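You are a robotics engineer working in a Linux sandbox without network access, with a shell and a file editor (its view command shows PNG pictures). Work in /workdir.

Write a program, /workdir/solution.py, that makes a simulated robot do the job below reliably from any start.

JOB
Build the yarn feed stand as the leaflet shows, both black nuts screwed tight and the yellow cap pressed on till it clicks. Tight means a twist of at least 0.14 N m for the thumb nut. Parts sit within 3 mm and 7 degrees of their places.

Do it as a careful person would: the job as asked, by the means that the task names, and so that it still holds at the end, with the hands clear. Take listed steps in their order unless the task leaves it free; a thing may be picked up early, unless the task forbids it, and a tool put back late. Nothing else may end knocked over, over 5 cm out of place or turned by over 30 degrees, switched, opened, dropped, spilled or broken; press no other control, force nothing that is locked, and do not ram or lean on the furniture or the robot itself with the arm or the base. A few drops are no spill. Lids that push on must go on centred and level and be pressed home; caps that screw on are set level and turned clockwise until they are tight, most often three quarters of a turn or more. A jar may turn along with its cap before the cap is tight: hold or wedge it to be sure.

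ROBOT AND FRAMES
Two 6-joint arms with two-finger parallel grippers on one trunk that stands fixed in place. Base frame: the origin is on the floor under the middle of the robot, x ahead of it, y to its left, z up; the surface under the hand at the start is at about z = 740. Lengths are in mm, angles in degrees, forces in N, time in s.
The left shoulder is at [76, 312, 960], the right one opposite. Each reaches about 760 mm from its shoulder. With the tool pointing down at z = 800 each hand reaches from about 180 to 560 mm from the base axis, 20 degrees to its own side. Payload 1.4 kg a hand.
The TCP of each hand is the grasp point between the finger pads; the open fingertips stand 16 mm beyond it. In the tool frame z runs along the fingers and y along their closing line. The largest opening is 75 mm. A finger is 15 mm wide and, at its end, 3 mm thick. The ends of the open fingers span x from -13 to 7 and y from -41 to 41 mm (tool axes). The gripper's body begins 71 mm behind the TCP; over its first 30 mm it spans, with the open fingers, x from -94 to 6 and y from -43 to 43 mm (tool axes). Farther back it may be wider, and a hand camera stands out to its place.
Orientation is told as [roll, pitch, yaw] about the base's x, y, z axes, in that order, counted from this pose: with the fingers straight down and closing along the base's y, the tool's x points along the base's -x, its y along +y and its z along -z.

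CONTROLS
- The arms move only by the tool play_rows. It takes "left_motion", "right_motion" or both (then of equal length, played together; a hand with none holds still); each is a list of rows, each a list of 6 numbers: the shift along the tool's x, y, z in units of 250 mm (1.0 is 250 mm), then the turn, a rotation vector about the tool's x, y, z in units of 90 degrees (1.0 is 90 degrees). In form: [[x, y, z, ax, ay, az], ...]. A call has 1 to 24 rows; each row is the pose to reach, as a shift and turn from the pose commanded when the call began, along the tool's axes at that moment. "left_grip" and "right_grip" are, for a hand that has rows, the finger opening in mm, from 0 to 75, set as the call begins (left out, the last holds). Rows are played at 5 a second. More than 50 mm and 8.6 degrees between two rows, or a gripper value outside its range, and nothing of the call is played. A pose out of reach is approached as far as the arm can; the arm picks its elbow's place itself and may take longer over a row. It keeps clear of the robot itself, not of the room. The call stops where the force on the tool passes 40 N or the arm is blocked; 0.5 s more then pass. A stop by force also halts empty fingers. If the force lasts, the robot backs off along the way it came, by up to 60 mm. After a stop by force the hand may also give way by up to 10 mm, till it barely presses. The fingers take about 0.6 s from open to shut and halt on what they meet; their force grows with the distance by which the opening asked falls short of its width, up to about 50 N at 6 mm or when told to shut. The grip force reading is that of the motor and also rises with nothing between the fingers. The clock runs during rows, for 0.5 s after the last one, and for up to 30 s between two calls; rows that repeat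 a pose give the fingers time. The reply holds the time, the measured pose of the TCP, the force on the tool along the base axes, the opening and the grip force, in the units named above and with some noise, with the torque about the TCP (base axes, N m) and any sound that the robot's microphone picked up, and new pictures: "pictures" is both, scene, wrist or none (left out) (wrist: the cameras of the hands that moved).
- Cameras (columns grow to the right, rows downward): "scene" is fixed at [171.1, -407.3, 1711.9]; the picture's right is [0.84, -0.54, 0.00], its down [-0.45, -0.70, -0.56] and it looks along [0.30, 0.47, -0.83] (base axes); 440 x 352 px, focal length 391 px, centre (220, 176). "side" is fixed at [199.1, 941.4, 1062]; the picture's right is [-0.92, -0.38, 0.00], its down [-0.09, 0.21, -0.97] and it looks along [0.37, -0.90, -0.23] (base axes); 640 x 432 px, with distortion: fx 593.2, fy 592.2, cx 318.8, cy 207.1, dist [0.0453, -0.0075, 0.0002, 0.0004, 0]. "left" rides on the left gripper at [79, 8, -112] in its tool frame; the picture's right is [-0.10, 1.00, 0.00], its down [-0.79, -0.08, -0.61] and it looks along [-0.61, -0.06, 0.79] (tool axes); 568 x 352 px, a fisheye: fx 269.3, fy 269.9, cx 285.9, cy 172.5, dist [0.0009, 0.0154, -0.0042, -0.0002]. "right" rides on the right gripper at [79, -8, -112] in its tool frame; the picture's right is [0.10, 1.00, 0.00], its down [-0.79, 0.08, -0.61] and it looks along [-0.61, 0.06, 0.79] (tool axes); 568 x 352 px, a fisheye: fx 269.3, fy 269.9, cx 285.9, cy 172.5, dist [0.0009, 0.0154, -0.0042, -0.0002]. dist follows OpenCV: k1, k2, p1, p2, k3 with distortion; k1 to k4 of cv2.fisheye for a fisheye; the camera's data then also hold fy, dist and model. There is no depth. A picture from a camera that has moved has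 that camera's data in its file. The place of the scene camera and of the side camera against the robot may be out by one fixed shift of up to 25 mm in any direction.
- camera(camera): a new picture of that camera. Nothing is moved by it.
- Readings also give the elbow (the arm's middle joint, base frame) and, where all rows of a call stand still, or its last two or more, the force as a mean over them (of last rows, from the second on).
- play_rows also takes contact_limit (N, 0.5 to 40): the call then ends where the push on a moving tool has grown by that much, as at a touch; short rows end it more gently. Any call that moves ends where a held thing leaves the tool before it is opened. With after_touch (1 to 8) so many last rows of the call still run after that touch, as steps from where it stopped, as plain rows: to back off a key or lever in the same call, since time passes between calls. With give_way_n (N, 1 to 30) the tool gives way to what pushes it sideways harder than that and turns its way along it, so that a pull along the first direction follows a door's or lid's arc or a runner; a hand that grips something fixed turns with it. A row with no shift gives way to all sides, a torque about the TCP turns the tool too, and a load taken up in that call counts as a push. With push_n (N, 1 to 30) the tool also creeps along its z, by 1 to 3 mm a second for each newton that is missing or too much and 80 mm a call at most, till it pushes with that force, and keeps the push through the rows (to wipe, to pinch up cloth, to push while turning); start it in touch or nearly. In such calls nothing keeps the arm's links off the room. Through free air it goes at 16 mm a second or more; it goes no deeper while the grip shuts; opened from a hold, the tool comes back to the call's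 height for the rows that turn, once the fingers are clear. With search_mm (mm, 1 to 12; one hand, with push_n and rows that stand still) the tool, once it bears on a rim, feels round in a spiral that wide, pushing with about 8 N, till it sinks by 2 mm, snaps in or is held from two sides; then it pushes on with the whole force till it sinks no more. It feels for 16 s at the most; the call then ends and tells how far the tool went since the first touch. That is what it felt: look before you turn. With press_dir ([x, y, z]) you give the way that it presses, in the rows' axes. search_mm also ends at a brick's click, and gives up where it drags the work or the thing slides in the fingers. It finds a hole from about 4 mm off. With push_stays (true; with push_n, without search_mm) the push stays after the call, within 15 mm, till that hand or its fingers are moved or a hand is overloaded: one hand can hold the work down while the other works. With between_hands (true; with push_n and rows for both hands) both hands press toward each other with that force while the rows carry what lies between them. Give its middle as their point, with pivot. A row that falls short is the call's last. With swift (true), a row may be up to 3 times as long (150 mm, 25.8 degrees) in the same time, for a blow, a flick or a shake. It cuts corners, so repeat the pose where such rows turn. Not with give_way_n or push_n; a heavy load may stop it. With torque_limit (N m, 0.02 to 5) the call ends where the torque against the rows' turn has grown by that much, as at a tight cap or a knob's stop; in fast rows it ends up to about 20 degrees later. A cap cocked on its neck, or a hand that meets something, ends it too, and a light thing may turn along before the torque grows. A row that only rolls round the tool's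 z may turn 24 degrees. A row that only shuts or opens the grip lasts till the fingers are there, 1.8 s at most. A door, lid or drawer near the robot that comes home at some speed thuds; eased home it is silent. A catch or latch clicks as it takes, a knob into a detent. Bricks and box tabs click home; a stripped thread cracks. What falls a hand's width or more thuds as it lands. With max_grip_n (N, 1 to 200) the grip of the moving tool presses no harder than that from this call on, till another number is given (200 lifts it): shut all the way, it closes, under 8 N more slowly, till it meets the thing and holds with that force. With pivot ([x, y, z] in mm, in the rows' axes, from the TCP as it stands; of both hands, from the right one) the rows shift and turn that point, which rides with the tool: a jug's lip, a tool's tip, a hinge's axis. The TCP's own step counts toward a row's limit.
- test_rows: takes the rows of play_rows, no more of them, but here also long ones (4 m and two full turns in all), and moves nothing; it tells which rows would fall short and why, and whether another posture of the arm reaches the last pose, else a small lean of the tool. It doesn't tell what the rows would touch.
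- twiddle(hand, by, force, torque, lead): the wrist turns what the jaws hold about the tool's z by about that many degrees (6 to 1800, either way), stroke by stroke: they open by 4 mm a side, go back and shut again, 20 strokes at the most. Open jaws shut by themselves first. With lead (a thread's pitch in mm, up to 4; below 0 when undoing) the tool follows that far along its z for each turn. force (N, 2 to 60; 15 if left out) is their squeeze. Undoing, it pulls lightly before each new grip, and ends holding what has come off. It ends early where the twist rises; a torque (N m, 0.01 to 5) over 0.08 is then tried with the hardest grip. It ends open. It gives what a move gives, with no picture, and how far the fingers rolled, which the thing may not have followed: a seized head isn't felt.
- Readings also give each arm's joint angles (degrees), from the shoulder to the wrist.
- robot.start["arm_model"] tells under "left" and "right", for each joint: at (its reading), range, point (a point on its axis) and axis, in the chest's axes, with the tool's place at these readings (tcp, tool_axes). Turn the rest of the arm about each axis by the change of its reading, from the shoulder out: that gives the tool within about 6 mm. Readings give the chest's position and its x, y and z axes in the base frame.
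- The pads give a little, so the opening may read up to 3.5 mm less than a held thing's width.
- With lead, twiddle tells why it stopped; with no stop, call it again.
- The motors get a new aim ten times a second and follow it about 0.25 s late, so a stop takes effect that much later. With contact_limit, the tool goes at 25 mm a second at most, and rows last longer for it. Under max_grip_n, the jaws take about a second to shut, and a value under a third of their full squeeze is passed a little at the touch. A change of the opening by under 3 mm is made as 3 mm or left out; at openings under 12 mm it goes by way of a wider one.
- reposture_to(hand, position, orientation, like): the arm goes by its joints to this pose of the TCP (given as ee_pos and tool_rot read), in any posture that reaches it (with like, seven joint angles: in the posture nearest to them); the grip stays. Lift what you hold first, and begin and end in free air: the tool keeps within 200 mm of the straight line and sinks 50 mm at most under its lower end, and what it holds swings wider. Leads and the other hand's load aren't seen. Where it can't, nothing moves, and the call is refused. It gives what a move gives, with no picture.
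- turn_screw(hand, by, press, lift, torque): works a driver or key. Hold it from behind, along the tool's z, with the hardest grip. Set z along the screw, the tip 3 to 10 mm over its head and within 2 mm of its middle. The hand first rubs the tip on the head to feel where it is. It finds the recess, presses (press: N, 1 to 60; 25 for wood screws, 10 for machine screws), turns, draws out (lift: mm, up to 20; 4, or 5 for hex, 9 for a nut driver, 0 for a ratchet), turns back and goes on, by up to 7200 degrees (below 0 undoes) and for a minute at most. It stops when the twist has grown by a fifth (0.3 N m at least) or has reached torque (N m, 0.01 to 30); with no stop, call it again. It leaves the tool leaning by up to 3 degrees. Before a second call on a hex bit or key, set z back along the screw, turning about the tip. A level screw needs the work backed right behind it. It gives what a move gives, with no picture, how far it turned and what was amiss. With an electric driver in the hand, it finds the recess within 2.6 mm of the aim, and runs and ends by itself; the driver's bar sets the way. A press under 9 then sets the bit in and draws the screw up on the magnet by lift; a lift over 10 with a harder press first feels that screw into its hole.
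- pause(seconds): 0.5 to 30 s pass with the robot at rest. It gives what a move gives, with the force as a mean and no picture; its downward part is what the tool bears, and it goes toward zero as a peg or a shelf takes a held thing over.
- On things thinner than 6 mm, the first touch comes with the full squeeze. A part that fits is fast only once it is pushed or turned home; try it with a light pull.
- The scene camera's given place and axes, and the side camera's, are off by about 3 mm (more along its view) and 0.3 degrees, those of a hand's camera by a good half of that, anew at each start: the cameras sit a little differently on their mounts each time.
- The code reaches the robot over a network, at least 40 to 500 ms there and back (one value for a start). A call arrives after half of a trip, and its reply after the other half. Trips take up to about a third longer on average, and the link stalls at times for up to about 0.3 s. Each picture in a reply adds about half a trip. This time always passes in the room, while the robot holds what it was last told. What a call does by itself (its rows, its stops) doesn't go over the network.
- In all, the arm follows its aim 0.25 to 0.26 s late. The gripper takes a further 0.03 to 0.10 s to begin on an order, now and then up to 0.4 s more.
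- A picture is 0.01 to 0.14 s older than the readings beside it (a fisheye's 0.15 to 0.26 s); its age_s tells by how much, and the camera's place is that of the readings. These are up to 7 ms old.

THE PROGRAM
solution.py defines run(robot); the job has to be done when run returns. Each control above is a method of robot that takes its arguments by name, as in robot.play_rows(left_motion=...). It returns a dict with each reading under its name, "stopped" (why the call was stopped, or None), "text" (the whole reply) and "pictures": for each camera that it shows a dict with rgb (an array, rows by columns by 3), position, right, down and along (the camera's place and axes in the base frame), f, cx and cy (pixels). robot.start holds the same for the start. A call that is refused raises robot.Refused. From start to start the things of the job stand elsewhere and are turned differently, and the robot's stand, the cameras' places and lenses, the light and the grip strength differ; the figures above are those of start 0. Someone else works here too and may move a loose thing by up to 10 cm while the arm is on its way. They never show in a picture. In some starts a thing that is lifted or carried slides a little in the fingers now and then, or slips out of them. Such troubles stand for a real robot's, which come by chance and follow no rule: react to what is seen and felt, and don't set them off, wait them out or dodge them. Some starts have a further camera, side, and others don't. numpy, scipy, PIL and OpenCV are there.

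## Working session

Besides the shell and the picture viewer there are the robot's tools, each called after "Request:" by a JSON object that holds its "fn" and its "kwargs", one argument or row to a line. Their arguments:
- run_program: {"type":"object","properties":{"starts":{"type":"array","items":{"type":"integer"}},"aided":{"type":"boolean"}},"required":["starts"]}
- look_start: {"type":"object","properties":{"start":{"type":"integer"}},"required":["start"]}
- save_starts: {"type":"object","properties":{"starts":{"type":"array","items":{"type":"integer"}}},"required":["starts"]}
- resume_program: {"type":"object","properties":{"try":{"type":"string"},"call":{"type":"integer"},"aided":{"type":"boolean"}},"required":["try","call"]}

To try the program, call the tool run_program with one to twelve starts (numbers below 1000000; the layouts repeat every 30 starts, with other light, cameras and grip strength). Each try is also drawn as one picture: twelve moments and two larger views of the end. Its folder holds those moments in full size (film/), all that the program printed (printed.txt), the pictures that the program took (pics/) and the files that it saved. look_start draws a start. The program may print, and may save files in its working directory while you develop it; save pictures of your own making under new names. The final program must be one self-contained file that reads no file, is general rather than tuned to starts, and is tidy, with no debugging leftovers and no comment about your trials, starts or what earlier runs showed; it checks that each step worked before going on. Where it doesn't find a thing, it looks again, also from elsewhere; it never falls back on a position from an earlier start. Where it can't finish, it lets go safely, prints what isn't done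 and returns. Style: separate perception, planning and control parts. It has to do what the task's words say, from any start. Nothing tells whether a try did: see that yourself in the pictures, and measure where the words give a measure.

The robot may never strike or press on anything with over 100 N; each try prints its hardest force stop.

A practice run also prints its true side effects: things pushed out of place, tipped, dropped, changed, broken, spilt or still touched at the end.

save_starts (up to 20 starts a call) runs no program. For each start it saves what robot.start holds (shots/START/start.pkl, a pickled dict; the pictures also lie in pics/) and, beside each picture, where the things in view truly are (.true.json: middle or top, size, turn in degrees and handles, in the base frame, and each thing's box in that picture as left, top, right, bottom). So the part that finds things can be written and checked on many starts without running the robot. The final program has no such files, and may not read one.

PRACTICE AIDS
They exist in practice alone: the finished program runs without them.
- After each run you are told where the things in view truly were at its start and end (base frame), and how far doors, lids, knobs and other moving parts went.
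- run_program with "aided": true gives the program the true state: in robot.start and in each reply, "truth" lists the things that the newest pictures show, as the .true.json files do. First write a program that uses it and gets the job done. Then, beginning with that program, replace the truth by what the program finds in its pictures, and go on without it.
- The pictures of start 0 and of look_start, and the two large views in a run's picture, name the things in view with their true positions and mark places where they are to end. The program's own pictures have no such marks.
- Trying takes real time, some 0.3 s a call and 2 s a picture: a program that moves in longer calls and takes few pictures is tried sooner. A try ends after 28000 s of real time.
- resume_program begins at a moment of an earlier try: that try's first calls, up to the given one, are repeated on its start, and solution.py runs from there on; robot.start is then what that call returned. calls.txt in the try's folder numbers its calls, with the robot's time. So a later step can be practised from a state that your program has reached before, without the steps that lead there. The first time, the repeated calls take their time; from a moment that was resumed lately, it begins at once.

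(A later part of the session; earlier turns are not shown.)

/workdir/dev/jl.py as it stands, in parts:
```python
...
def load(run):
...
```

```bash
cd /workdir && sed -n 1,270p src/f_*.py
```

```text
# ======================================================================================
# Job
# ======================================================================================

def note(*words):
    pass


class Job:
    """The leaflet's steps. Each is tried several times, and looked at before the next begins."""

    RESISTING, TIGHT = 0.15, 0.28  # N m as read; the wrist's own friction makes up to 0.1 of it

    def __init__(self, robot):
        self.rig = Rig(robot)
        self.world, self.arms = self.rig.world, self.rig.arms
        self.base, self.mast = self.world.one("base"), self.world.one("mast")
        self.origins, self.steps = {}, self.leaflet()

    def leaflet(self):
        """The steps in their order: the kind of part, the side it is taken from, its place, how it is fitted."""
        def pair(kind, name, spots, mouth, rest, fit):
            return [(kind, side, Place(f"{side} {name}", side, self.base, spots[side], mouth, rest), fit) for side in spots]

        steps, height = [], COLLAR_TOP + 0.4
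        for kind in ("tension disc", "wax ring", "brass weight"):
            steps += pair(kind, "post", POSTS, POST_TOP, height, self.drop_on)
            height += SHAPES[kind].height + 0.3
        steps += pair("thumb nut", "post", POSTS, POST_TOP, SHAFT_TOP, self.screw_on)
        steps += pair("cone seat", "spindle", SPINDLES, SPINDLE_TOP, PLATE_TOP + 0.8, self.drop_on)
        for kind, side, source in (("red cone", "left", "right"), ("blue cone", "right", "left")):
            place = Place(f"{side} spindle", side, self.base, SPINDLES[side], SPINDLE_TOP, PLATE_TOP + 12.5)
            steps.append((kind, source, place, self.drop_on))
        return steps + [
            ("mast", "right", Place("socket", "right", self.base, SOCKET, SOCKET_TOP, PLATE_TOP + 1), self.drop_on),
            ("guide bar", "left", Place("mast", "right", self.mast, (0, 0), TENON_TOP, MAST_SHOULDER, PIN_TOP), self.lay_on),
            ("cap", "right", Place("mast", "right", self.mast, (0, 0), PIN_TOP, TENON_TOP), self.press_on)]

    def build(self):
        self.survey()
        while self.steps:
            self.carry_out(*self.steps[0])
            self.steps.pop(0)

    def carry_out(self, kind, side, place, fit):
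        last = None
        for _ in range(8):
            try:
                if last:
                    self.recover(put_down=isinstance(last, BadGrip))
                return fit(self.choose(kind, side, place), place)
            except Trouble as trouble:
                print(f"{kind}: {trouble}")
                last = trouble
        raise Trouble(f"the {kind} could not be fitted")

    def recover(self, put_down):
        """Frees the hands after a trouble and takes note of what they have lost."""
        for arm in self.arms.values():
            arm.ease()
            thing = self.world.held(arm.hand)
            if thing and arm.hand.opening < 6:
                thing.lose()
            elif thing:
                for _ in range(4):
                    if arm.plan.room_round(thing, thing.pose) < 12:
                        arm.rise(22)
            if not self.world.held(arm.hand) and arm.plan.clearance(arm.hand.joints[None])[0] < 15:
                arm.grip(max(arm.hand.opening + 16, 42))
                arm.back_off(45)
        for arm in self.arms.values():
            if put_down and self.world.held(arm.hand):
                self.put_back(arm, self.world.held(arm.hand))

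    def retire(self, *arms):
        for arm in arms:
            if np.abs(arm.hand.joints - arm.plan.home()).max() > 5 * DEG:
                arm.travel(arm.plan.home())

    # ---------------------------------------------------------------- finding

    def survey(self):
        for yaw, tilt, x, y in ((0, 0, 290, 220), (-20, 8, 410, 120)):
            for arm in self.arms.values():
                side = arm.plan.outward
                tool = upright([x, y * side, TABLE_Z + 220], yaw * side * DEG) @ pose(tilted(tilt * DEG), [0, 0, 0])
                arm.travel(arm.reach(tool), opening=0)
                self.rig.look(arm)
        self.retire(*self.arms.values())
        self.search(self.world.things)

    def search(self, things):
        """Looks over the table until these things are known, beginning where a missing one was last seen."""
        spots = [np.array([x, y, TABLE_Z]) for x in (330, 500, 670) for y in range(-400, 401, 160)]
        missing = [thing for thing in things if not thing.known]
        last = [np.r_[thing.last_seen[:2], TABLE_Z] for thing in missing if thing.last_seen is not None]
        spots.sort(key=lambda spot: np.linalg.norm(spot - (last + [[500, 0, TABLE_Z]])[0]))
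        for spot in last + spots:
            if all(thing.known for thing in missing):
                return
            note("search", [thing.kind for thing in missing if not thing.known], spot)
            arm = self.arms["left" if spot[1] > 0 else "right"]
            self.retire(self.rig.other(arm))
            self.view(arm, spot, distance=300, height=170)
            self.rig.look(arm)

    def choose(self, kind, side, place):
        """The part of this kind that is in hand or at the place, or else the loose one farthest to this side."""
        for thing in self.world.all(kind):
            if thing.held_by() or thing.place is place:
                return thing
        self.search([self.base, *self.world.all(kind)])
        loose = [thing for thing in self.world.all(kind) if thing.loose()]
        if not (loose and self.base.known):
            raise Trouble(f"no {kind if self.base.known else 'base'} is to be seen")
        return max(loose, key=lambda thing: thing.pose[1, 3] * self.arms[side].plan.outward)

    def view(self, arm, target, **wishes):
        """Turns a hand's camera on the target; empty fingers are shut, to be out of the way."""
        arm.travel(arm.plan.viewpoint(target, **wishes), opening=0)

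    def watch(self, arm, target):
        """Brings the other hand's camera to where it sees the target across this hand's line of sight."""
        self.view(self.rig.other(arm), target, across=target - arm.hand.camera[:3, 3])

    def look_at_held(self, arm, thing, carrier=None):
        """Finds out how the thing lies in the fingers now, and against what it is to go on; it may have slid."""
        seen = False
        for attempt, share in enumerate((0.1, 0.1, 1.0, 2.0)):
            if attempt:
                self.watch(arm, thing.pose[:3, 3])
            thing.loosen(thing.play() * share)
            seen = self.rig.look(*self.arms.values()).get(thing)
            note("held", thing.kind, seen, untwist(invert(arm.hand.pose) @ thing.pose)[:3], arm.hand.opening, round(thing.doubt(carrier or arm.hand), 2))
            if seen and (not carrier or thing.doubt(carrier) < 1.2):
                return
        if not seen:
            raise BadGrip(f"the {thing.kind} is not to be made out in the fingers")

    # ---------------------------------------------------------------- taking

    def fetch(self, thing, place=None):
        """Takes the thing with an arm that can also bring it to its place, and gives that arm."""
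        if thing.held_by():
            return self.arms[thing.held_by().side]
        handling = handling_of(thing)
        for arm in sorted(self.arms.values(), key=lambda arm: -arm.plan.outward * thing.pose[1, 3]):
            grip, cost = arm.plan.grasp(thing, handling, place)
            note("plan", arm.side, thing.kind, round(cost, 2), round(np.arccos(-grip[2, 2]) / DEG))
            if np.isfinite(cost):
                self.retire(self.rig.other(arm))
                self.approach(arm, thing, handling, grip)
                self.take(arm, thing, handling)
                return arm
        raise Trouble(f"the {thing.kind} is out of reach")

    def approach(self, arm, thing, handling, grip):
        """Brings the open fingers round the thing."""
        def look():
            before = thing.pose
            if not self.rig.look(arm).get(thing) and thing.known:
                thing.lose()
            if not thing.known or np.linalg.norm((thing.pose - before)[:3, 3]) > 25:
                raise Trouble(f"the {thing.kind} is not where it was")

        goal = arm.reach(thing.pose @ grip)
        arm.travel(goal - 2.5 * arm.run_in(goal), opening=handling.opening)
        look()
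        for _ in range(4):
            down = arm.swing(apply(thing.pose @ grip, FINGERTIP))
            above = shift(*(down / down[2] * (5 if handling.grounded else 0)))
            arm.settle(arm.reach(above @ thing.pose @ grip))
            look()
            miss = (invert(above @ thing.pose @ grip) @ arm.hand.pose)[:3, 3]
            note("take", thing.kind, miss)
            if np.linalg.norm(miss) < (3 if handling.grounded else 2):
                break
        if handling.grounded:
            arm.dip(0.5 * DEG + 8 / -down[2])

    def take(self, arm, thing, handling):
        """Shuts the fingers on the thing and lifts it."""
        hand = arm.hand
        arm.grip(0, max_grip_n=handling.squeeze)
        hand.strained()
        turn = askew(invert(thing.pose) @ hand.pose, thing.shape)
        if abs(turn) > 6 * DEG:
            pivot = shift(*apply(hand.pose, FINGERTIP))
            thing.put(None, pivot @ upright([0, 0, 0], turn) @ invert(pivot) @ thing.pose, spread((4, 4, 0.5), DEG))
        thing.loosen(spread((2, 2, 0.1), (0.3 * DEG, 0.3 * DEG, 4 * DEG * bool(thing.shape.period))))
        seen = self.rig.look(arm).get(thing)
        note("  shut", seen, hand.opening, (invert(hand.pose) @ thing.pose)[:3, 3])
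        if not (thing.known and abs(hand.opening - handling.width + 1) < 4):
            raise Trouble(f"the fingers did not get the {thing.kind}")
        thing.centred_in(hand)
        if handling.grounded:
            hand.touches(FINGERTIP, thing.pose[2, 3])
        self.origins[thing] = thing.pose
        thing.pass_to(hand)
        for height in (14, 24) if thing is self.mast else (20,):
            arm.rise(height)
        hand.strained()

    def put_back(self, arm, thing):
        """Stands the held thing where it was taken from."""
        frame = self.origins[thing]
        self.retire(self.rig.other(arm))
        self.hover(arm, thing, frame @ shift(z=20))
        self.bring(arm, thing, frame)
        arm.grip(arm.hand.opening + 16)
        thing.lose()
        arm.rise(30)

    # ---------------------------------------------------------------- fitting

    def holding(self, arm, thing, frame):
        return arm.reach(frame @ invert(thing.pose) @ arm.hand.pose)

    def hover(self, arm, thing, frame):
        goal = self.holding(arm, thing, frame)
        arm.travel(goal - arm.run_in(goal))

    def bring(self, arm, thing, frame, **options):
        """A fine move that brings the held thing straight down to this pose."""
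        arm.settle(self.holding(arm, thing, frame), (invert(arm.hand.pose) @ thing.pose)[:3, 3], **options)

    def present(self, arm, thing, place, facing):
        """Holds the thing just over its place, with both cameras on it."""
        self.retire(self.rig.other(arm))
        self.hover(arm, thing, place.frame(place.tip + 8) @ facing)
        self.watch(arm, place.frame(place.tip)[:3, 3])
        self.look_at_held(arm, thing)
        self.bring(arm, thing, place.frame(place.tip + 6) @ facing)
        self.look_at_held(arm, thing, place.carrier)

    def engage(self, arm, thing, place, facing, depth=6.0, enough=3.0):
        """Brings the thing's foot past the tip of its place, feeling round where it lands on the rim."""
        def entered(what):
            past = place.tip - place.height(thing)
            if 0.3 * enough < past < enough + 2:
                arm.hand.strained()
                self.rig.look(*self.arms.values())
            note("  ", what, place.offset(thing)[:2], round(past, 1), round(place.tip - place.height(thing), 1), arm.force)
            return place.tip - place.height(thing) > enough

        for attempt in range(1, 13):
            self.bring(arm, thing, place.frame(place.tip - depth) @ facing, learn=False)
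            if entered("land"):
                return
            for widest in (2.0, 2.6):
                arm.rub(thing.pose[:3, 3], place.frame(0)[:3, 3], 1.5, widest)
                if entered("rub"):
                    return
            self.bring(arm, thing, place.frame(place.tip + 6) @ facing)
            if attempt % 2 == 0:
                self.watch(arm, place.frame(place.tip)[:3, 3])
            self.look_at_held(arm, thing, place.carrier)
        raise BadGrip(f"the {thing.kind} does not go on")

    def lower(self, arm, thing, place, facing):
        """Takes the thing down its axis until it rests or goes no farther."""
        stride = 12
        for _ in range(6):
            height = place.offset(thing)[2]
            goal = place.frame(place.rest + max(height - stride, -2.5)) @ facing
            arm.glide(goal @ invert(thing.pose) @ arm.hand.pose, pace=6)
            note("   lower", place.offset(thing), arm.force)
            if place.offset(thing)[2] > max(4, height - stride + 6):
```

```bash
cd /workdir && sed -n 270,520p src/f_*.py
```

```text
            if place.offset(thing)[2] > max(4, height - stride + 6):
                arm.rub(thing.pose[:3, 3], place.frame(0)[:3, 3], 2.5, 2.0)
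                note("   rub", place.offset(thing), arm.force)
            if place.offset(thing)[2] < 3 or place.offset(thing)[2] > height - 6:
                return
            stride = 28

    def lodge(self, thing, place, height):
        """From now on the thing belongs to its place, and is expected at this height on its axis."""
        yaw = yaw_of(invert(place.frame(0)) @ thing.pose) if thing.kind == "guide bar" else 0.0
        thing.put(place.carrier, upright([*place.at, height], wrap(yaw, np.pi)),
                  spread((0.5, 0.5, 1.0), (DEG, DEG, DEG * bool(thing.shape.period))))
        thing.place = place

    def let_go(self, arm, opening):
        arm.ease()
        arm.grip(opening)
        arm.hand.strained()

    def confirm(self, arm, thing, place, leeway=3.0):
        """Makes sure by sight that the thing sits in its place."""
        for _ in range(4):
            seen = self.rig.look(*self.arms.values()).get(thing)
            note("confirm", seen, place.offset(thing), round(lean_of(thing.pose) / DEG, 1))
            if seen and np.linalg.norm(place.offset(thing)) < leeway and lean_of(thing.pose) < 7 * DEG:
                return
            target = apply(thing.pose, thing.shape.centre)
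            self.retire(self.rig.other(arm))
            self.view(arm, target)
            self.watch(arm, target)
        thing.lose()
        raise Trouble(f"the {thing.kind} does not sit on the {place.name}")

    def nearest_arm(self, thing):
        return self.arms["left" if thing.pose[1, 3] > 0 else "right"]

    def drop_on(self, thing, place):
        """Fits a part that slides home by its own weight."""
        arm, handling = self.nearest_arm(thing), handling_of(thing)
        if thing.place is not place:
            arm = self.fetch(thing, place)
            facing = arm.plan.facing(thing, handling, place)
            self.present(arm, thing, place, facing)
            self.engage(arm, thing, place, facing)
            self.lower(arm, thing, place, facing)
            self.lodge(thing, place, place.rest)
            self.let_go(arm, handling.opening)
            arm.back_off(30)
        self.confirm(arm, thing, place)

    # ---------------------------------------------------------------- the nuts

    def screw_on(self, nut, place):
        arm, handling = self.arms[place.side], handling_of(nut)
        if nut.place is place:
            self.confirm(arm, nut, place, leeway=9)
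        else:
            arm = self.fetch(nut, place)
            self.start_thread(arm, nut, place, handling)
        self.run_down(arm, nut, place, handling)
        arm.back_off(30)
        self.confirm(arm, nut, place)

    def start_thread(self, arm, nut, place, handling):
        grip, start, end = arm.plan.stroke(place.frame(place.mouth), [invert(nut.pose) @ arm.hand.pose], handling.opening)
        facing = upright([0, 0, 0], (start + 2 * end) / 3 if start - end < 90 * DEG else (start + end) / 2 + 20 * DEG)
        self.present(arm, nut, place, facing)
        self.engage(arm, nut, place, facing, depth=4.5, enough=1.5)
        self.retire(self.rig.other(arm))
        height, grip = place.height(nut), invert(nut.pose) @ arm.hand.pose
        self.lodge(nut, place, height)
        arm.check(arm.orbit(place.frame(height - 4), grip, end + wrap(yaw_of(facing) - end), end, 8 * DEG))
        self.let_go(arm, handling.opening)

    def run_down(self, arm, nut, place, handling):
        """Turns the nut stroke by stroke until it is tight."""
        grip, start, end = arm.plan.stroke(place.frame(place.rest), handling.grips, handling.opening)
        note("stroke", round(np.arccos(-grip[2, 2]) / DEG), round((start - end) / DEG))
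        height, turned, unseen = place.height(nut), 0.0, 2 * np.pi
        if np.linalg.norm((arm.hand.pose - nut.pose)[:3, 3]) > 20:
            self.retire(self.rig.other(arm))
            goal = arm.reach(place.frame(height) @ upright([0, 0, 0], start) @ grip)
            arm.travel(goal - 2.5 * arm.run_in(goal), opening=handling.opening)
            self.rig.look(arm)
            arm.settle(arm.reach(place.frame(height) @ upright([0, 0, 0], start) @ grip))
        while turned < 10 * 2 * np.pi:
            self.regrip(arm, place.frame(height), grip, start)
            if unseen > 1.9 * np.pi:
                nut.loosen(spread((0.2, 0.2, 1.5), 0))
                if self.rig.look(arm).get(nut):
                    height, unseen = place.height(nut), 0.0
                note("  nut at", round(height, 2), unseen)
            self.pinch(arm, handling, 30)
            resists = self.turn(arm, place.frame(height - 1), grip, start, end, height < place.rest + 2)
            arm.grip(handling.opening)
            turned, unseen = turned + start - end, unseen + start - end
            height -= THREAD_PITCH * (start - end) / (2 * np.pi)
            due, height = height < place.rest - 0.5, max(height, place.rest)
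            self.lodge(nut, place, height)
            if resists or due:
                self.regrip(arm, place.frame(height), grip, (start + end) / 2 + 15 * DEG)
                if self.tighten(arm, place.frame(height), handling):
                    return
        raise Trouble("the nut does not get tight")

    def regrip(self, arm, axis, grip, yaw):
        """Takes the open fingers back round the nut."""
        now = invert(axis) @ arm.hand.pose
        start = yaw + wrap(np.arctan2(-now[0, 1], now[1, 1]) - yaw + 80 * DEG) - 80 * DEG
        goal = axis @ upright([0, 0, 0], yaw) @ grip
        off = untwist(invert(axis @ upright([0, 0, 0], start) @ grip) @ arm.hand.pose)
        if np.linalg.norm(off[:3]) > 5 or np.linalg.norm(off[3:]) > 4 * DEG:
            arm.glide(axis @ upright([0, 0, 4], start) @ grip)
        arm.check(arm.orbit(axis @ shift(z=1), grip, start, yaw, 14 * DEG))
        for _ in range(3):
            note("  back", (invert(goal) @ arm.hand.pose)[:3, 3])
            if np.linalg.norm((invert(goal) @ arm.hand.pose)[:3, 3]) < 3.2:
                return
            arm.settle(arm.reach(goal))

    def pinch(self, arm, handling, squeeze):
        arm.grip(0, max_grip_n=squeeze)
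        if abs(arm.hand.opening - handling.width + 1) > 4:
            arm.grip(handling.opening)
            raise Trouble("the fingers have shut on nothing")

    def turn(self, arm, axis, grip, start, end, wary):
        """One stroke; a wary one goes in short stages and ends where the nut resists. Tells whether it did."""
        for a, b in pairwise(np.linspace(start, end, 5 if wary else 2)):
            stopped = arm.orbit(axis, grip, a, b)
            astray = (invert(axis @ upright([0, 0, 0], b) @ grip) @ arm.hand.pose)[:3, 3]
            note("  turned", round(b / DEG), arm.torque[2], astray, arm.hand.opening)
            if stopped or (wary and (arm.torque[2] > self.RESISTING or np.linalg.norm(astray) > 6)):
                return True
        return False

    def tighten(self, arm, axis, handling):
        """Twists with the hardest grip, a little more at a time so that the thread is safe. Tells if it holds."""
        self.pinch(arm, handling, 200)
        joints, grip, twists = arm.hand.joints, invert(axis) @ arm.hand.pose, []
        for ahead in np.arange(1.2, 9, 0.5) * DEG:
            goal = arm.plan.solve(axis @ upright([0, 0, 0], -ahead) @ grip, joints, arm.hand.slack)[0]
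            arm.check(arm.play([arm.leading(joints, goal)] * 3))
            twists.append(arm.torque[2])
            if len(twists) > 1 and min(twists[-2:]) > self.TIGHT or len(twists) > 5 and max(twists) < self.RESISTING:
                break
        note("  tighten", np.array(twists))
        arm.grip(handling.opening)
        return np.median(twists[-3:]) > self.TIGHT - 0.03

    # ---------------------------------------------------------------- the bar and the cap

    def pass_on(self, giver, bar, place):
        """The other hand takes the bar by its faces, the only way in which it can reach the mast's top."""
        taker = self.rig.other(giver)
        frame, grip = taker.plan.meeting(giver.plan, bar, BAR_BY_FACES, place)
        note("meeting", frame[:3, 3], round(yaw_of(frame) / DEG), untwist(grip))
        self.retire(taker)
        giver.travel(self.holding(giver, bar, frame))
        taker.travel(taker.reach(bar.pose @ grip @ shift(z=-55)), opening=60)
        self.look_at_held(giver, bar)
        for back in (25, 0, 0, 0):
            taker.steer(bar.pose @ grip @ shift(z=-back))
            self.rig.look(*self.arms.values())
            miss = untwist(invert(bar.pose @ grip) @ taker.hand.pose)
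            note("  reach", miss[:3], miss[3:] / DEG)
            if np.linalg.norm(miss[:3]) < 3.5:
                break
        taker.grip(0, max_grip_n=BAR_BY_FACES.squeeze)
        note("  shut", taker.hand.opening)
        if abs(taker.hand.opening - BAR_BY_FACES.width) > 4:
            taker.grip(60)
            taker.back_off(45)
            raise Trouble("the second hand did not get the bar")
        giver.grip(44)
        bar.pass_to(taker.hand)
        giver.back_off(40)
        taker.hand.strained()
        bar.loosen(spread((2, 2, 2), 2 * DEG))
        self.look_at_held(taker, bar)
        return taker

    def lay_on(self, bar, place):
        arm = self.nearest_arm(bar)
        if bar.place is not place:
            arm = self.fetch(bar)
            if arm.hand.opening > BAR_BY_FACES.width + 5:
                arm = self.pass_on(arm, bar, place)
            facing = arm.plan.facing(bar, BAR_BY_FACES, place)
            self.present(arm, bar, place, facing)
            checkpoint(self, "bar presented")
            self.engage(arm, bar, place, facing)
            self.find_tenon(arm, bar, place, facing)
            self.lower(arm, bar, place, facing)
            self.lodge(bar, place, place.rest)
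            self.let_go(arm, BAR_BY_FACES.opening)
            arm.back_off(45)
        self.confirm(arm, bar, place)

    def find_tenon(self, arm, bar, place, facing):
        """With the pin through the bar's hole, feels round until the hole drops over the tenon."""
        for attempt in range(12):
            arm.glide(place.frame(place.mouth - 4) @ facing @ invert(bar.pose) @ arm.hand.pose, pace=4)
            note("   tenon", place.offset(bar)[:2], round(place.mouth - place.height(bar), 1), arm.force)
            if place.height(bar) > place.mouth - 3:
                arm.rub(bar.pose[:3, 3], place.frame(0)[:3, 3], 1.5, (2.0, 2.6, 3.2)[attempt % 3])
                note("   rub", place.offset(bar)[:2], round(place.mouth - place.height(bar), 1), arm.force)
            if place.height(bar) < place.mouth - 3:
                return
            if attempt % 3 == 2:
                self.look_at_held(arm, bar)
        raise Trouble("the bar does not go over the tenon")

    def press_on(self, cap, place):
        arm, handling, clicks = self.arms[place.side], handling_of(cap), self.rig.clicks
        if cap.place is place:
            self.confirm(arm, cap, place, leeway=5)
            grip, cost = arm.plan.grasp(cap, handling)
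            self.retire(self.rig.other(arm))
            self.approach(arm, cap, handling, grip)
        else:
            arm = self.fetch(cap, place)
            facing = arm.plan.facing(cap, handling, place)
            self.present(arm, cap, place, facing)
            checkpoint(self, "cap held")
            self.engage(arm, cap, place, facing)
        point = cap.pose[:3, 3]
        self.lodge(cap, place, place.rest)
        self.pinch(arm, handling, 200)
        for force in range(4, 33, 2):
            stopped = arm.play(arm.plan.steps([arm.aim, arm.bearing_down(point, [0, 0, -force])], 8, 3 * DEG))
            note("  press", force, arm.force, arm.torque)
            if self.rig.clicks > clicks or stopped:
                break
        self.let_go(arm, handling.opening)
        arm.back_off(30)
        self.confirm(arm, cap, place)
        if self.rig.clicks == clicks:
            raise Trouble("the cap has not clicked")
```

```bash
cd /workdir && ls runs | tail -15; d=$(ls -d runs/021_start54*); grep -n "guide bar left" $d/notes.txt; awk '/checkpoint guide bar/{f=1} f' $d/notes.txt | cut -c1-170 | head -130
```

```text
018_start41
019_start0
020_start0
021_start42
021_start43
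021_start44
021_start45
021_start46
021_start48
021_start49
021_start50
021_start51
021_start52
021_start53
021_start54
295:[532 1256] checkpoint guide bar left
[532 1256] checkpoint guide bar left
[532 1256] plan left guide bar 3.65 36
[537 1272] take guide bar [ 1.48 -1.36  1.4 ]
[540 1278]   shut True 23.7 [20.83  0.63  3.66]
[543 1282] meeting [420. 180. 950.] -60 [58.43 -4.1   6.15  0.36 -2.03 -2.03]
[547 1300] held guide bar True [20.53  0.55  4.22] 23.4 0.45
[549 1304]   reach [ -0.76  -0.28 -24.72] [0.08 0.15 0.16]
[551 1308]   reach [-0.12 -1.58  0.17] [-0.07 -0.09  0.17]
[552 1310]   shut 12.6
[555 1314] shifted left guide bar [ -4.6  -1.7 -14.6  -0.6   0.1   0.3] 0.52 8 -> 0.85 27
[555 1314] held guide bar True [54.14 -5.83 23.39] 12.6 0.56
[559 1329] shifted right guide bar [-4.2 -7.5 -0.3  0.6 -0.   0.9] 0.71 21 -> 0.91 7
[559 1329] held guide bar True [59.61 -6.4  17.84] 12.6 1.5
[561 1333] held guide bar True [53.78 -6.09 23.06] 12.6 0.46
[561 1333] checkpoint bar presented
[562 1337]    land [2.09 3.17] 0.4 0.4 [-0.4  0.4  0.1]
[563 1343]    rub [-0.21  0.41] 0.5 0.5 [-0.1 -0.7  2.6]
[564 1348]    rub [3.65 3.29] 0.6 0.6 [ 0.6 -0.9  1.9]
[566 1353] shifted right guide bar [-1.8 -7.1 -0.3  0.3 -0.1  3.5] 0.68 21 -> 0.98 2
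[566 1353] shifted right mast [ 0.4 -0.2  0.5 -0.1 -0.9  0.1] 0.53 6 -> 0.93 1
[566 1353] held guide bar True [57.34 -6.42 16.67] 12.6 1.56
[568 1357] shifted right guide bar [-0.4 -7.5 -0.4  0.5 -0.1  3.9] 0.70 21 -> 0.96 2
[568 1357] shifted right mast [-0.9  0.3 -1.1 -0.8  0.7  6.2] 0.56 7 -> 0.85 11
[568 1357] held guide bar True [57.15 -6.43 16.43] 12.6 1.58
[570 1360] shifted right guide bar [-0.3 -8.1 -0.1  0.3  0.2  5. ] 0.69 21 -> 0.97 2
[570 1360] held guide bar True [56.66 -6.53 15.71] 12.6 1.85
[572 1364] shifted right guide bar [-2.3 -8.6 -0.4  0.2 -0.1  3.7] 0.67 28 -> 0.96 3
[572 1364] held guide bar True [58.36 -6.51 15.89] 12.6 1.55
[573 1368]    land [-1.59 -3.75] 9.9 9.9 [-3.4 -1.  -0.3]
[574 1369]    tenon [-2.75 -4.03] -0.2 [-3.38 -1.64  2.77]
[575 1375]    rub [-2.34 -5.15] -0.0 [-0.9 -1.   2.5]
[576 1377]    tenon [-1.76 -3.75] 0.2 [-1.13 -0.81 -1.48]
[577 1382]    rub [-3.23 -5.82] 0.1 [-2.  -1.3  2.8]
[578 1384]    tenon [-2.37 -3.73] 0.5 [-1.53 -1.17 -1.09]
[579 1389]    rub [-1.81 -4.21] -0.0 [-1.1 -1.   3.2]
[580 1390] shifted right mast [-0.9  0.5  0.1 -2.4  0.   4. ] 0.63 16 -> 0.89 7
[580 1390] held guide bar True [54.37 -6.13 22.58] 12.6 0.51
[581 1393]    tenon [-2.98 -3.19] -0.4 [-3.33 -1.1   1.03]
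[582 1398]    rub [-0.99 -9.1 ] -0.6 [1.5 0.9 2.1]
[583 1400]    tenon [-2.14 -3.24] 0.1 [-3.91 -1.86 -0.04]
[584 1405]    rub [ 3.04 -6.16] -0.5 [0.5 0.4 1. ]
[585 1407]    tenon [-1.53 -3.17] -0.2 [-3.13 -2.1  -0.56]
[586 1412]    rub [ 2.73 -6.35] -0.4 [1.5 0.7 0.6]
[587 1413] shifted right mast [-1.7  1.6 -0.8 -0.4  1.   5.6] 0.52 11 -> 0.85 16
[587 1413] held guide bar True [54.14 -6.05 23.  ] 12.6 0.5
[588 1416]    tenon [-4.22 -5.16] -1.1 [-4.67 -2.36  2.27]
[589 1421]    rub [-1.04 -8.19] -1.1 [1.4 0.1 1.5]
[590 1423]    tenon [-3.46 -4.88] -1.0 [-5.11 -2.5   1.48]
[591 1429]    rub [ -7.03 -10.18] -1.3 [-1.  -0.4  1.9]
[592 1431]    tenon [-6.4 -4.8] -1.2 [-3.92 -1.36  1.07]
[593 1436]    rub [ 1.52 -8.01] -1.3 [0.3 0.1 2. ]
[594 1437] shifted right guide bar [-3.2 -7.7 -0.4  0.4 -0.   1.9] 0.67 17 -> 0.94 5
[594 1437] held guide bar True [59.04 -6.41 17.34] 12.6 1.38
[595 1440]    tenon [-5.81 -9.82] -0.7 [-6.74 -3.7   2.36]
[596 1445]    rub [ -8.84 -12.14] -0.9 [-0.9 -0.3  3. ]
[597 1447]    tenon [-6.64 -9.32] -0.2 [-5.18 -2.32  1.18]
[598 1453]    rub [ -7.81 -12.04] -0.8 [-1.3 -1.2  2.6]
[599 1455]    tenon [ -7.57 -10.45] 0.3 [-2.91 -1.39  0.07]
[600 1460]    rub [ -8.67 -12.73] -0.8 [-1.  -0.9  2.1]
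[601 1461] held guide bar True [54.26 -6.08 22.62] 12.6 0.49
[601 1461] TROUBLE guide bar the bar does not go over the tenon
[610 1480] held guide bar True [54.35 -6.26 23.  ] 12.6 0.53
[612 1484] held guide bar True [54.39 -6.24 22.74] 12.6 0.58
[612 1484] checkpoint bar presented
[613 1488]    land [0.81 0.99] -0.3 -0.3 [-1.2 -0.1  0.9]
[614 1494]    rub [-0.36 -4.97] 0.7 0.7 [2.3 0.8 1.5]
[615 1499]    rub [-0.18 -5.99] -0.1 -0.1 [-0.1  0.1  1.8]
[617 1504] shifted right guide bar [-3.7 -6.7 -0.3  0.3  0.   0.5] 0.69 22 -> 0.98 6
[617 1504] held guide bar True [60.06 -6.48 18.12] 12.6 1.39
[619 1510] shifted right guide bar [-1.9 -7.3 -0.2  0.3 -0.   2.2] 0.72 23 -> 0.97 3
[619 1510] held guide bar True [58.46 -6.43 17.48] 12.6 1.59
[621 1514] shifted right guide bar [-2.  -7.6 -1.4  1.6 -0.6  1. ] 0.71 20 -> 0.98 9
[621 1514] held guide bar True [59.63 -6.49 17.76] 12.6 1.41
[623 1518] held guide bar True [54.47 -6.16 22.81] 12.6 0.55
[624 1522]    land [0.47 0.59] -0.3 -0.3 [-0.9 -0.3  1.5]
[625 1528]    rub [ 0.53 -4.25] 0.3 0.3 [0.2 1.8 2. ]
[626 1533]    rub [-2.95 -6.15] 0.1 0.1 [0.5 0.4 1.9]
[629 1540] held guide bar True [54.32 -6.15 22.7 ] 12.6 0.61
[630 1544]    land [0.7  0.37] -0.4 -0.4 [-0.5  0.1  0.9]
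[631 1549]    rub [-1.65 -5.47] 0.6 0.6 [1.9 0.9 1.4]
[632 1554]    rub [-2.34 -6.56] 0.1 0.1 [1.3 0.4 2.3]
[634 1559] shifted right guide bar [-2.9 -7.5 -0.2 -0.2  0.1  2.5] 0.69 26 -> 0.96 3
[634 1559] held guide bar True [58.63 -6.43 16.92] 12.6 1.45
[636 1562] shifted right guide bar [-3.6 -7.5 -0.2 -0.   0.1  0.8] 0.72 23 -> 0.98 6
[636 1562] held guide bar True [60.17 -6.48 17.94] 12.6 1.4
[638 1566] shifted right guide bar [-3.1 -7.2 -0.5  0.2  0.1  1.8] 0.72 25 -> 0.93 5
[638 1566] held guide bar True [59.35 -6.45 17.3 ] 12.6 1.46
[640 1569] shifted right guide bar [-4.1 -7.1 -0.   0.3  0.2  1.9] 0.68 26 -> 0.97 5
[640 1569] held guide bar True [58.96 -6.25 17.44] 12.6 1.51
[641 1573]    land [ 1.91 -0.1 ] 16.6 16.6 [-2.2 -0.1  0.3]
[642 1574]    tenon [ 0.77 -0.12] 12.3 [-1.98 -1.16  1.4 ]
[643 1576]    lower [0.18 0.58 0.49] [-3.16 -1.26  2.59]
[647 1582] shifted right mast [ 0.3  1.6  2.1 -1.4 -2.6 -4.4] 0.37 5 -> 0.72 17
[647 1582] confirm False [0. 0. 0.] 4.7
[651 1595] shifted right mast [ 0.9  0.4 -4.1  4.9  2.5 -9.5] 0.49 2 -> 0.78 32
[651 1595] confirm False [0. 0. 0.] 0.9
[655 1605] confirm False [0. 0. 0.] 0.8
[659 1615] confirm False [0. 0. 0.] 0.5
[662 1624] LOST guide bar [548.  62. 913.]
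[662 1624] TROUBLE guide bar the guide bar does not sit on the mast
[664 1626] search ['guide bar'] [547.83  62.39 740.  ]
[667 1634] shifted left red cone [-1.4  0.4  1.3  0.3 -0.8 -0. ] 0.70 37 -> 0.86 3
[667 1634] FOUND guide bar [596.  80. 753.]
[667 1634] plan left guide bar inf 20
[667 1634] plan right guide bar inf 20
[667 1634] TROUBLE guide bar the guide bar is out of reach
[669 1638] plan left guide bar inf 20
[669 1638] plan right guide bar inf 20
[669 1638] TROUBLE guide bar the guide bar is out of reach
```

```bash
cd /workdir && python3 dev/ov.py 021_start54 561 566:r 566:l 580:r 580:l 2>&1 | tail -30
```

```text
566 left strip share 0.93 1.00 len 190 sur 3 moved [-0.  0. -0.  0.  0. -0.]
566 left block share 0.99 0.95 len 108 sur 1 moved [ 0.  0. -0.  0.  0. -0.]
566 left blue cone share 0.77 1.00 len 142 sur 4 moved [ 0.  0. -0. -0. -0. -0.]
566 left guide bar share 0.92 0.37 len 363 sur 2 moved [-1.3 -0.7 -0.3 -0.  -0.3  0.1]
566 left cap share 0.93 0.75 len 74 sur 1 moved [-0. -0.  0.  0.  0.  0.]
566 right base share 0.92 0.59 len 294 sur 16 moved [ 0. -0.  0.  0.  0. -0.]
566 right block share 0.94 1.00 len 136 sur 3 moved [ 0.  -0.  -0.   0.   0.  -0.1]
566 right blue cone share 0.82 1.00 len 557 sur 9 moved [ 0.  0.  0.  0.  0. -0.]
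566 right cone seat share 0.74 0.89 len 187 sur 2 moved [-0.  0.  0.  0.  0.  0.]
566 right guide bar share 0.98 0.38 len 212 sur 2 moved [-1.5 -7.4 -0.2  0.2  0.   3.4]
566 right mast share 0.84 0.50 len 664 sur 15 moved [-0.6  0.2 -0.  -1.2 -0.9  7.2]
580 left base share 0.95 1.00 len 122 sur 4 moved [ 0.  0. -0.  0.  0. -0.]
580 left strip share 0.92 1.00 len 171 sur 8 moved [-0. -0.  0.  0.  0.  0.]
580 left blue cone share 0.82 0.96 len 279 sur 5 moved [ 0. -0. -0. -0. -0. -0.]
580 left guide bar share 0.90 0.74 len 465 sur 3 moved [ 2.9  9.5  1.3 -0.6  0.2 -4.3]
580 left thumb nut share 0.97 1.00 len 61 sur 4 moved [-0.  0. -0. -0.  0. -0.]
580 left mast share 0.61 0.50 len 199 sur 5 moved [-0. -0. -0. -0. -0. -0.]
580 right base share 0.91 0.52 len 345 sur 9 moved [-0.  0. -0.  0.  0.  0.]
580 right block share 0.94 0.50 len 120 sur 3 moved [ 0.  0.  0.  0.  0. -0.]
580 right blue cone share 0.79 1.00 len 594 sur 7 moved [-0. -0.  0.  0. -0.  0.]
580 right cone seat share 0.86 0.82 len 167 sur 2 moved [ 0.  0.  0.  0.  0. -0.]
580 right guide bar share 0.74 0.30 len 212 sur 24 moved [-0.5 -0.3  0.1 -0.   0.1  0.1]
580 right mast share 0.88 0.50 len 626 sur 6 moved [-0.6  0.2 -0.1 -2.1  0.   3.7]
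```

View /workdir/tmp/m.png

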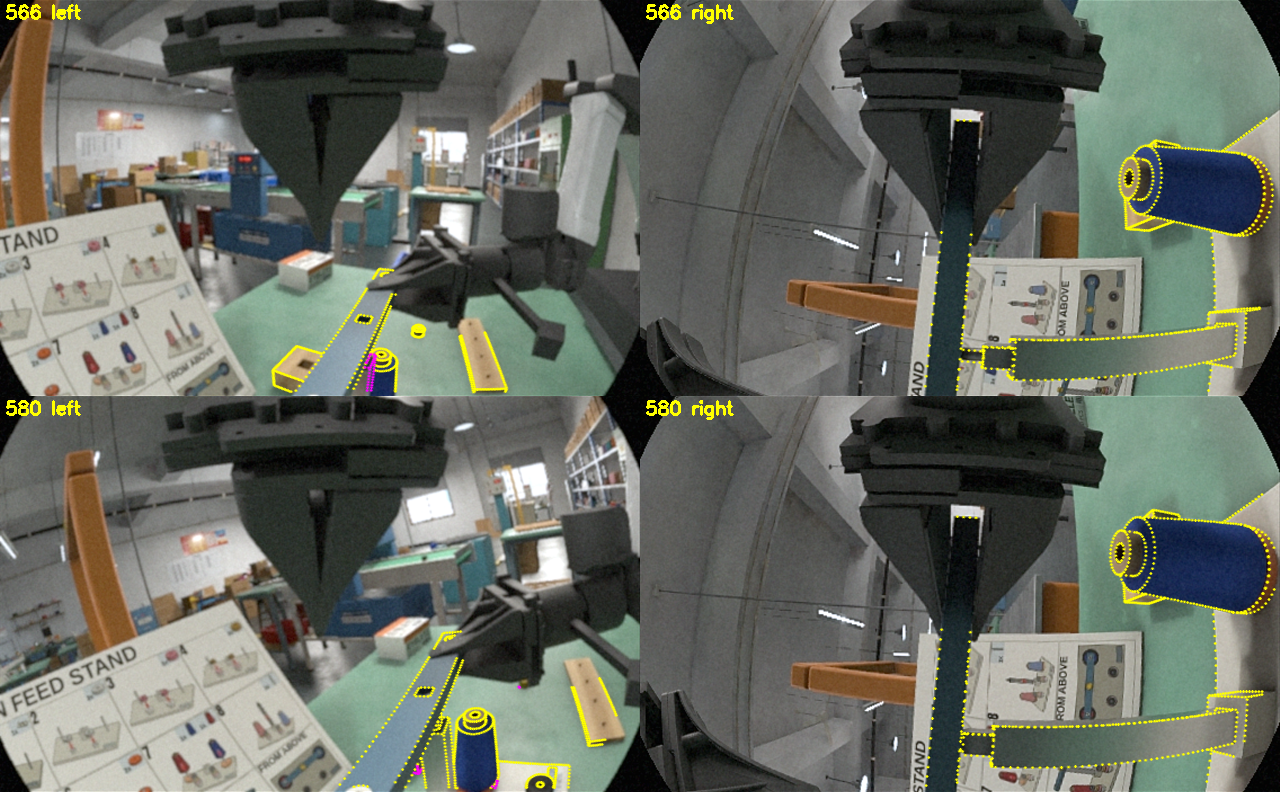

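```bash
cd /workdir && python3 dev/ov.py 021_start54 561 580:r@280,290,120 580:r@280,150,120 580:l@370,270,120 566:l@330,270,120 2>&1 | grep bar; python3 - <<'E'
import json,glob
f=sorted(glob.glob('/workdir/shots/*/pics/*scene.true.json'))[:1]
t=json.load(open(f[0]))
for x in (t if isinstance(t,list) else t.get('things',t)):
    print(x)
E
```

```text
566 left guide bar share 0.92 0.37 len 363 sur 2 moved [-1.3 -0.7 -0.3 -0.  -0.3  0.1]
566 right guide bar share 0.98 0.38 len 212 sur 2 moved [-1.5 -7.4 -0.2  0.2  0.   3.4]
580 left guide bar share 0.90 0.74 len 465 sur 3 moved [ 2.9  9.5  1.3 -0.6  0.2 -4.3]
580 right guide bar share 0.74 0.30 len 212 sur 24 moved [-0.5 -0.3  0.1 -0.   0.1  0.1]
{'name': 'feed stand base', 'centre': [494.0, 27.0, 779.0], 'size': [260.0, 150.0, 79.0], 'yaw': -89.0, 'tilt': 0, 'foot_top_z': [740.0, 819.0], 'box': [186, 161, 283, 255]}
{'name': 'tension disc', 'centre': [480.0, 360.0, 752.0], 'size': [34.0, 34.0, 9.0], 'yaw': -96.0, 'tilt': 0, 'foot_top_z': [748.0, 757.0], 'box': [166, 125, 177, 135]}
{'name': 'wax ring', 'centre': [469.0, 250.0, 754.0], 'size': [30.0, 30.0, 12.0], 'yaw': -96.0, 'tilt': 0, 'foot_top_z': [748.0, 760.0], 'box': [180, 149, 190, 159]}
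{'name': 'brass weight', 'centre': [486.0, 414.0, 753.0], 'size': [26.0, 26.0, 10.0], 'yaw': -96.0, 'tilt': 0, 'foot_top_z': [748.0, 758.0], 'box': [160, 114, 169, 122]}
{'name': 'cone seat', 'centre': [590.0, 250.0, 745.0], 'size': [54.0, 54.0, 11.0], 'yaw': -100.0, 'tilt': 0, 'foot_top_z': [740.0, 751.0], 'box': [210, 131, 227, 147]}
{'name': 'yarn cone', 'centre': [734.0, -234.0, 785.0], 'size': [54.0, 54.0, 90.0], 'yaw': -63.0, 'tilt': 0, 'foot_top_z': [740.0, 830.0], 'box': [351, 214, 378, 243]}
{'name': 'tension disc', 'centre': [488.0, -258.0, 752.0], 'size': [34.0, 34.0, 9.0], 'yaw': -90.0, 'tilt': 0, 'foot_top_z': [748.0, 757.0], 'box': [289, 282, 303, 297]}
{'name': 'wax ring', 'centre': [488.0, -148.0, 754.0], 'size': [30.0, 30.0, 12.0], 'yaw': -90.0, 'tilt': 0, 'foot_top_z': [748.0, 760.0], 'box': [263, 248, 275, 261]}
{'name': 'brass weight', 'centre': [488.0, -313.0, 753.0], 'size': [26.0, 26.0, 10.0], 'yaw': -90.0, 'tilt': 0, 'foot_top_z': [748.0, 758.0], 'box': [305, 303, 317, 315]}
{'name': 'cone seat', 'centre': [606.0, -158.0, 745.0], 'size': [54.0, 54.0, 11.0], 'yaw': -90.0, 'tilt': 0, 'foot_top_z': [740.0, 751.0], 'box': [296, 226, 317, 246]}
{'name': 'yarn cone', 'centre': [650.0, 165.0, 785.0], 'size': [54.0, 54.0, 90.0], 'yaw': -128.0, 'tilt': 0, 'foot_top_z': [740.0, 830.0], 'box': [241, 128, 259, 156]}
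{'name': 'square mast', 'centre': [735.0, -97.0, 837.0], 'size': [18.0, 18.0, 183.0], 'yaw': -106.0, 'tilt': 0, 'foot_top_z': [746.0, 929.0], 'box': [325, 158, 347, 196]}
{'name': 'guide bar', 'centre': [593.0, 416.0, 747.0], 'size': [210.0, 24.0, 13.0], 'yaw': -96.0, 'tilt': 0, 'foot_top_z': [740.0, 753.0], 'box': [177, 84, 209, 130]}
{'name': 'thumb nut', 'centre': [475.0, 305.0, 754.0], 'size': [26.0, 26.0, 12.0], 'yaw': -96.0, 'tilt': 0, 'foot_top_z': [748.0, 760.0], 'box': [174, 137, 182, 146]}
{'name': 'thumb nut', 'centre': [488.0, -203.0, 754.0], 'size': [26.0, 26.0, 12.0], 'yaw': -90.0, 'tilt': 0, 'foot_top_z': [748.0, 760.0], 'box': [277, 266, 288, 277]}
{'name': 'mast cap', 'centre': [431.0, -228.0, 748.0], 'size': [22.0, 22.0, 17.0], 'yaw': -71.0, 'tilt': 0, 'foot_top_z': [740.0, 757.0], 'box': [265, 288, 274, 298]}
```

View /workdir/tmp/m.png

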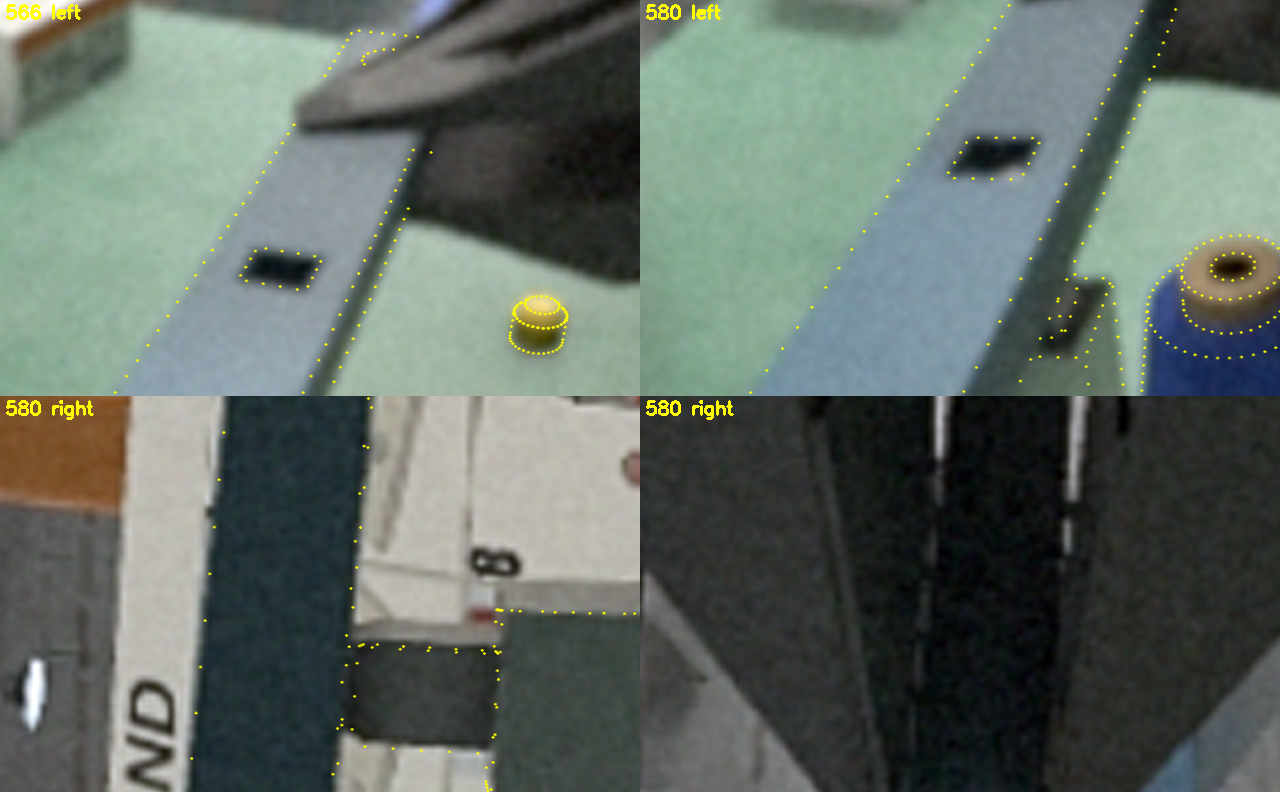

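```bash
cd /workdir && python3 dev/ov.py 021_start54 612 640:r@300,280,300 640:l 647:r 647:l 2>&1 | grep -E "bar|mast"
```

```text
640 left guide bar share 0.83 0.42 len 550 sur 4 moved [ 0.2  0.5  0.2  0.3 -0.3  0. ]
640 right guide bar share 0.97 0.52 len 152 sur 5 moved [-3.1 -7.3 -0.1  0.2  0.1  1.6]
```

View /workdir/tmp/m.png

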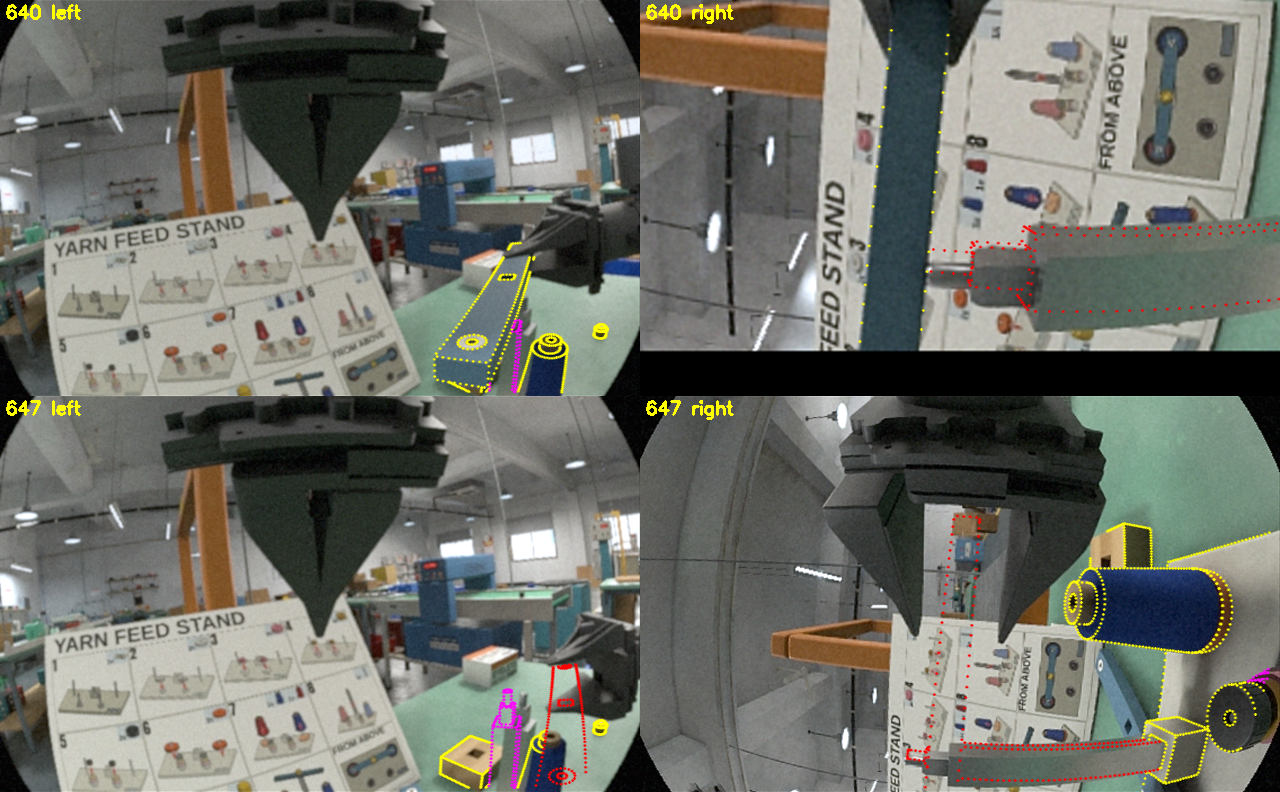

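```bash
cd /workdir && python3 - <<'E'
import pickle,glob,numpy as np
for d in sorted(glob.glob('runs/021_start*')):
    S,L=pickle.load(open(d+'/log.pkl','rb'))
    out=[];base=None
    for i,(n,k,r) in enumerate(L):
        T=r.get('truth') or []
        for t in T:
            if t['name']=='feed stand base': base=t
        for t in T:
            if t['name']=='square mast' and base and abs(t['centre'][2]-845)<3 and abs(t['centre'][1]-base['centre'][1])<20:
                v=(round((t['yaw']-base['yaw']+45)%90-45),t['tilt'])
                if not out or out[-1]!=v: out.append(v)
    print(d[-2:],out[:14])
E
grep -l -E "thud|LOST" runs/0{1,2}*/notes.txt | while read f; do echo $f $(grep -E "HEARD.*thud|LOST" $f | head -3 | cut -c1-60); done
```

```text
42 [(0, 0), (0, 1), (0, 0), (0, 1), (0, 0), (0, 1), (0, 0)]
43 [(0, 0), (0, 1), (0, 0)]
44 [(0, 0), (0, 1), (0, 0)]
45 [(0, 0), (0, 2), (0, 0), (0, 1), (0, 2), (0, 0), (0, 1), (0, 0)]
46 [(0, 0), (0, 2), (0, 1), (0, 0), (0, 1), (0, 0), (0, 1), (0, 0)]
48 [(1, 0), (0, 0), (0, 1), (0, 0), (0, 1), (0, 0), (0, 1), (0, 2), (0, 0)]
49 [(0, 0), (0, 1), (0, 0), (0, 1), (0, 0), (1, 0), (0, 0)]
50 [(0, 0), (0, 1), (0, 0), (0, 1), (0, 0), (0, 1), (0, 0)]
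51 [(0, 1), (0, 0), (0, 2), (0, 1), (0, 0), (0, 1), (0, 0)]
52 [(-1, 0), (0, 0), (0, 1), (0, 0), (0, 1), (0, 0)]
53 [(0, 0), (0, 2), (0, 1), (0, 0), (0, 1), (0, 0), (0, 1), (0, 0), (0, 1), (0, 0)]
54 [(1, 1), (0, 1), (0, 0), (0, 1), (0, 2), (0, 0), (0, 1), (0, 0), (0, 2), (0, 1), (0, 2), (0, 1), (0, 2), (0, 1)]
runs/018_start30/notes.txt [995 1827] LOST mast [520. 25. 754.] [1024 1891] LOST blue cone [643. 163. 741.]
runs/018_start31/notes.txt [318 783] LOST mast [526. 43. 754.]
runs/018_start32/notes.txt [6 15] LOST guide bar [653. 358. 740.] [6 15] LOST wax ring [556. 190. 748.] [8 21] LOST guide bar [560. 388. 748.]
runs/018_start33/notes.txt [192 488] LOST thumb nut [478. 59. 800.] [341 975] LOST thumb nut [ 371. -166. 754.]
runs/018_start34/notes.txt [493 987] LOST mast [526. 32. 754.] [504 1010] LOST mast [ 684. -130. 746.]
runs/018_start35/notes.txt [350 938] LOST guide bar [551. 372. 740.] [372 991] LOST guide bar [620. 413. 750.]
runs/018_start36/notes.txt [21 46] LOST cap [ 517. -326. 740.] [246 591] LOST thumb nut [491. -33. 809.]
runs/018_start37/notes.txt [367 824] LOST guide bar [597. 397. 740.]
runs/018_start38/notes.txt [629 1299] LOST mast [530. 22. 754.] [678 1420] LOST guide bar [608. 376. 741.]
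runs/018_start39/notes.txt [375 849] LOST mast [521. 71. 754.]
runs/018_start40/notes.txt [374 789] LOST thumb nut [463. -30. 804.]
runs/018_start41/notes.txt [702 1392] LOST mast [533. -1. 754.] [734 1462] LOST guide bar [602. 386. 740.]
runs/021_start44/notes.txt [408 993] LOST cap [ 582. -196. 739.]
runs/021_start45/notes.txt [434 1148] LOST red cone [ 668. -236. 740.]
runs/021_start49/notes.txt [404 990] LOST cone seat [516. 211. 911.] [411 1004] LOST cone seat [550. 231. 740.]
runs/021_start51/notes.txt [533 1277] LOST cap [ 516. -311. 740.]
runs/021_start52/notes.txt [574 1426] HEARD thud [591 1469] LOST cap [556. 18. 937.]
runs/021_start54/notes.txt [662 1624] LOST guide bar [548. 62. 913.]
```

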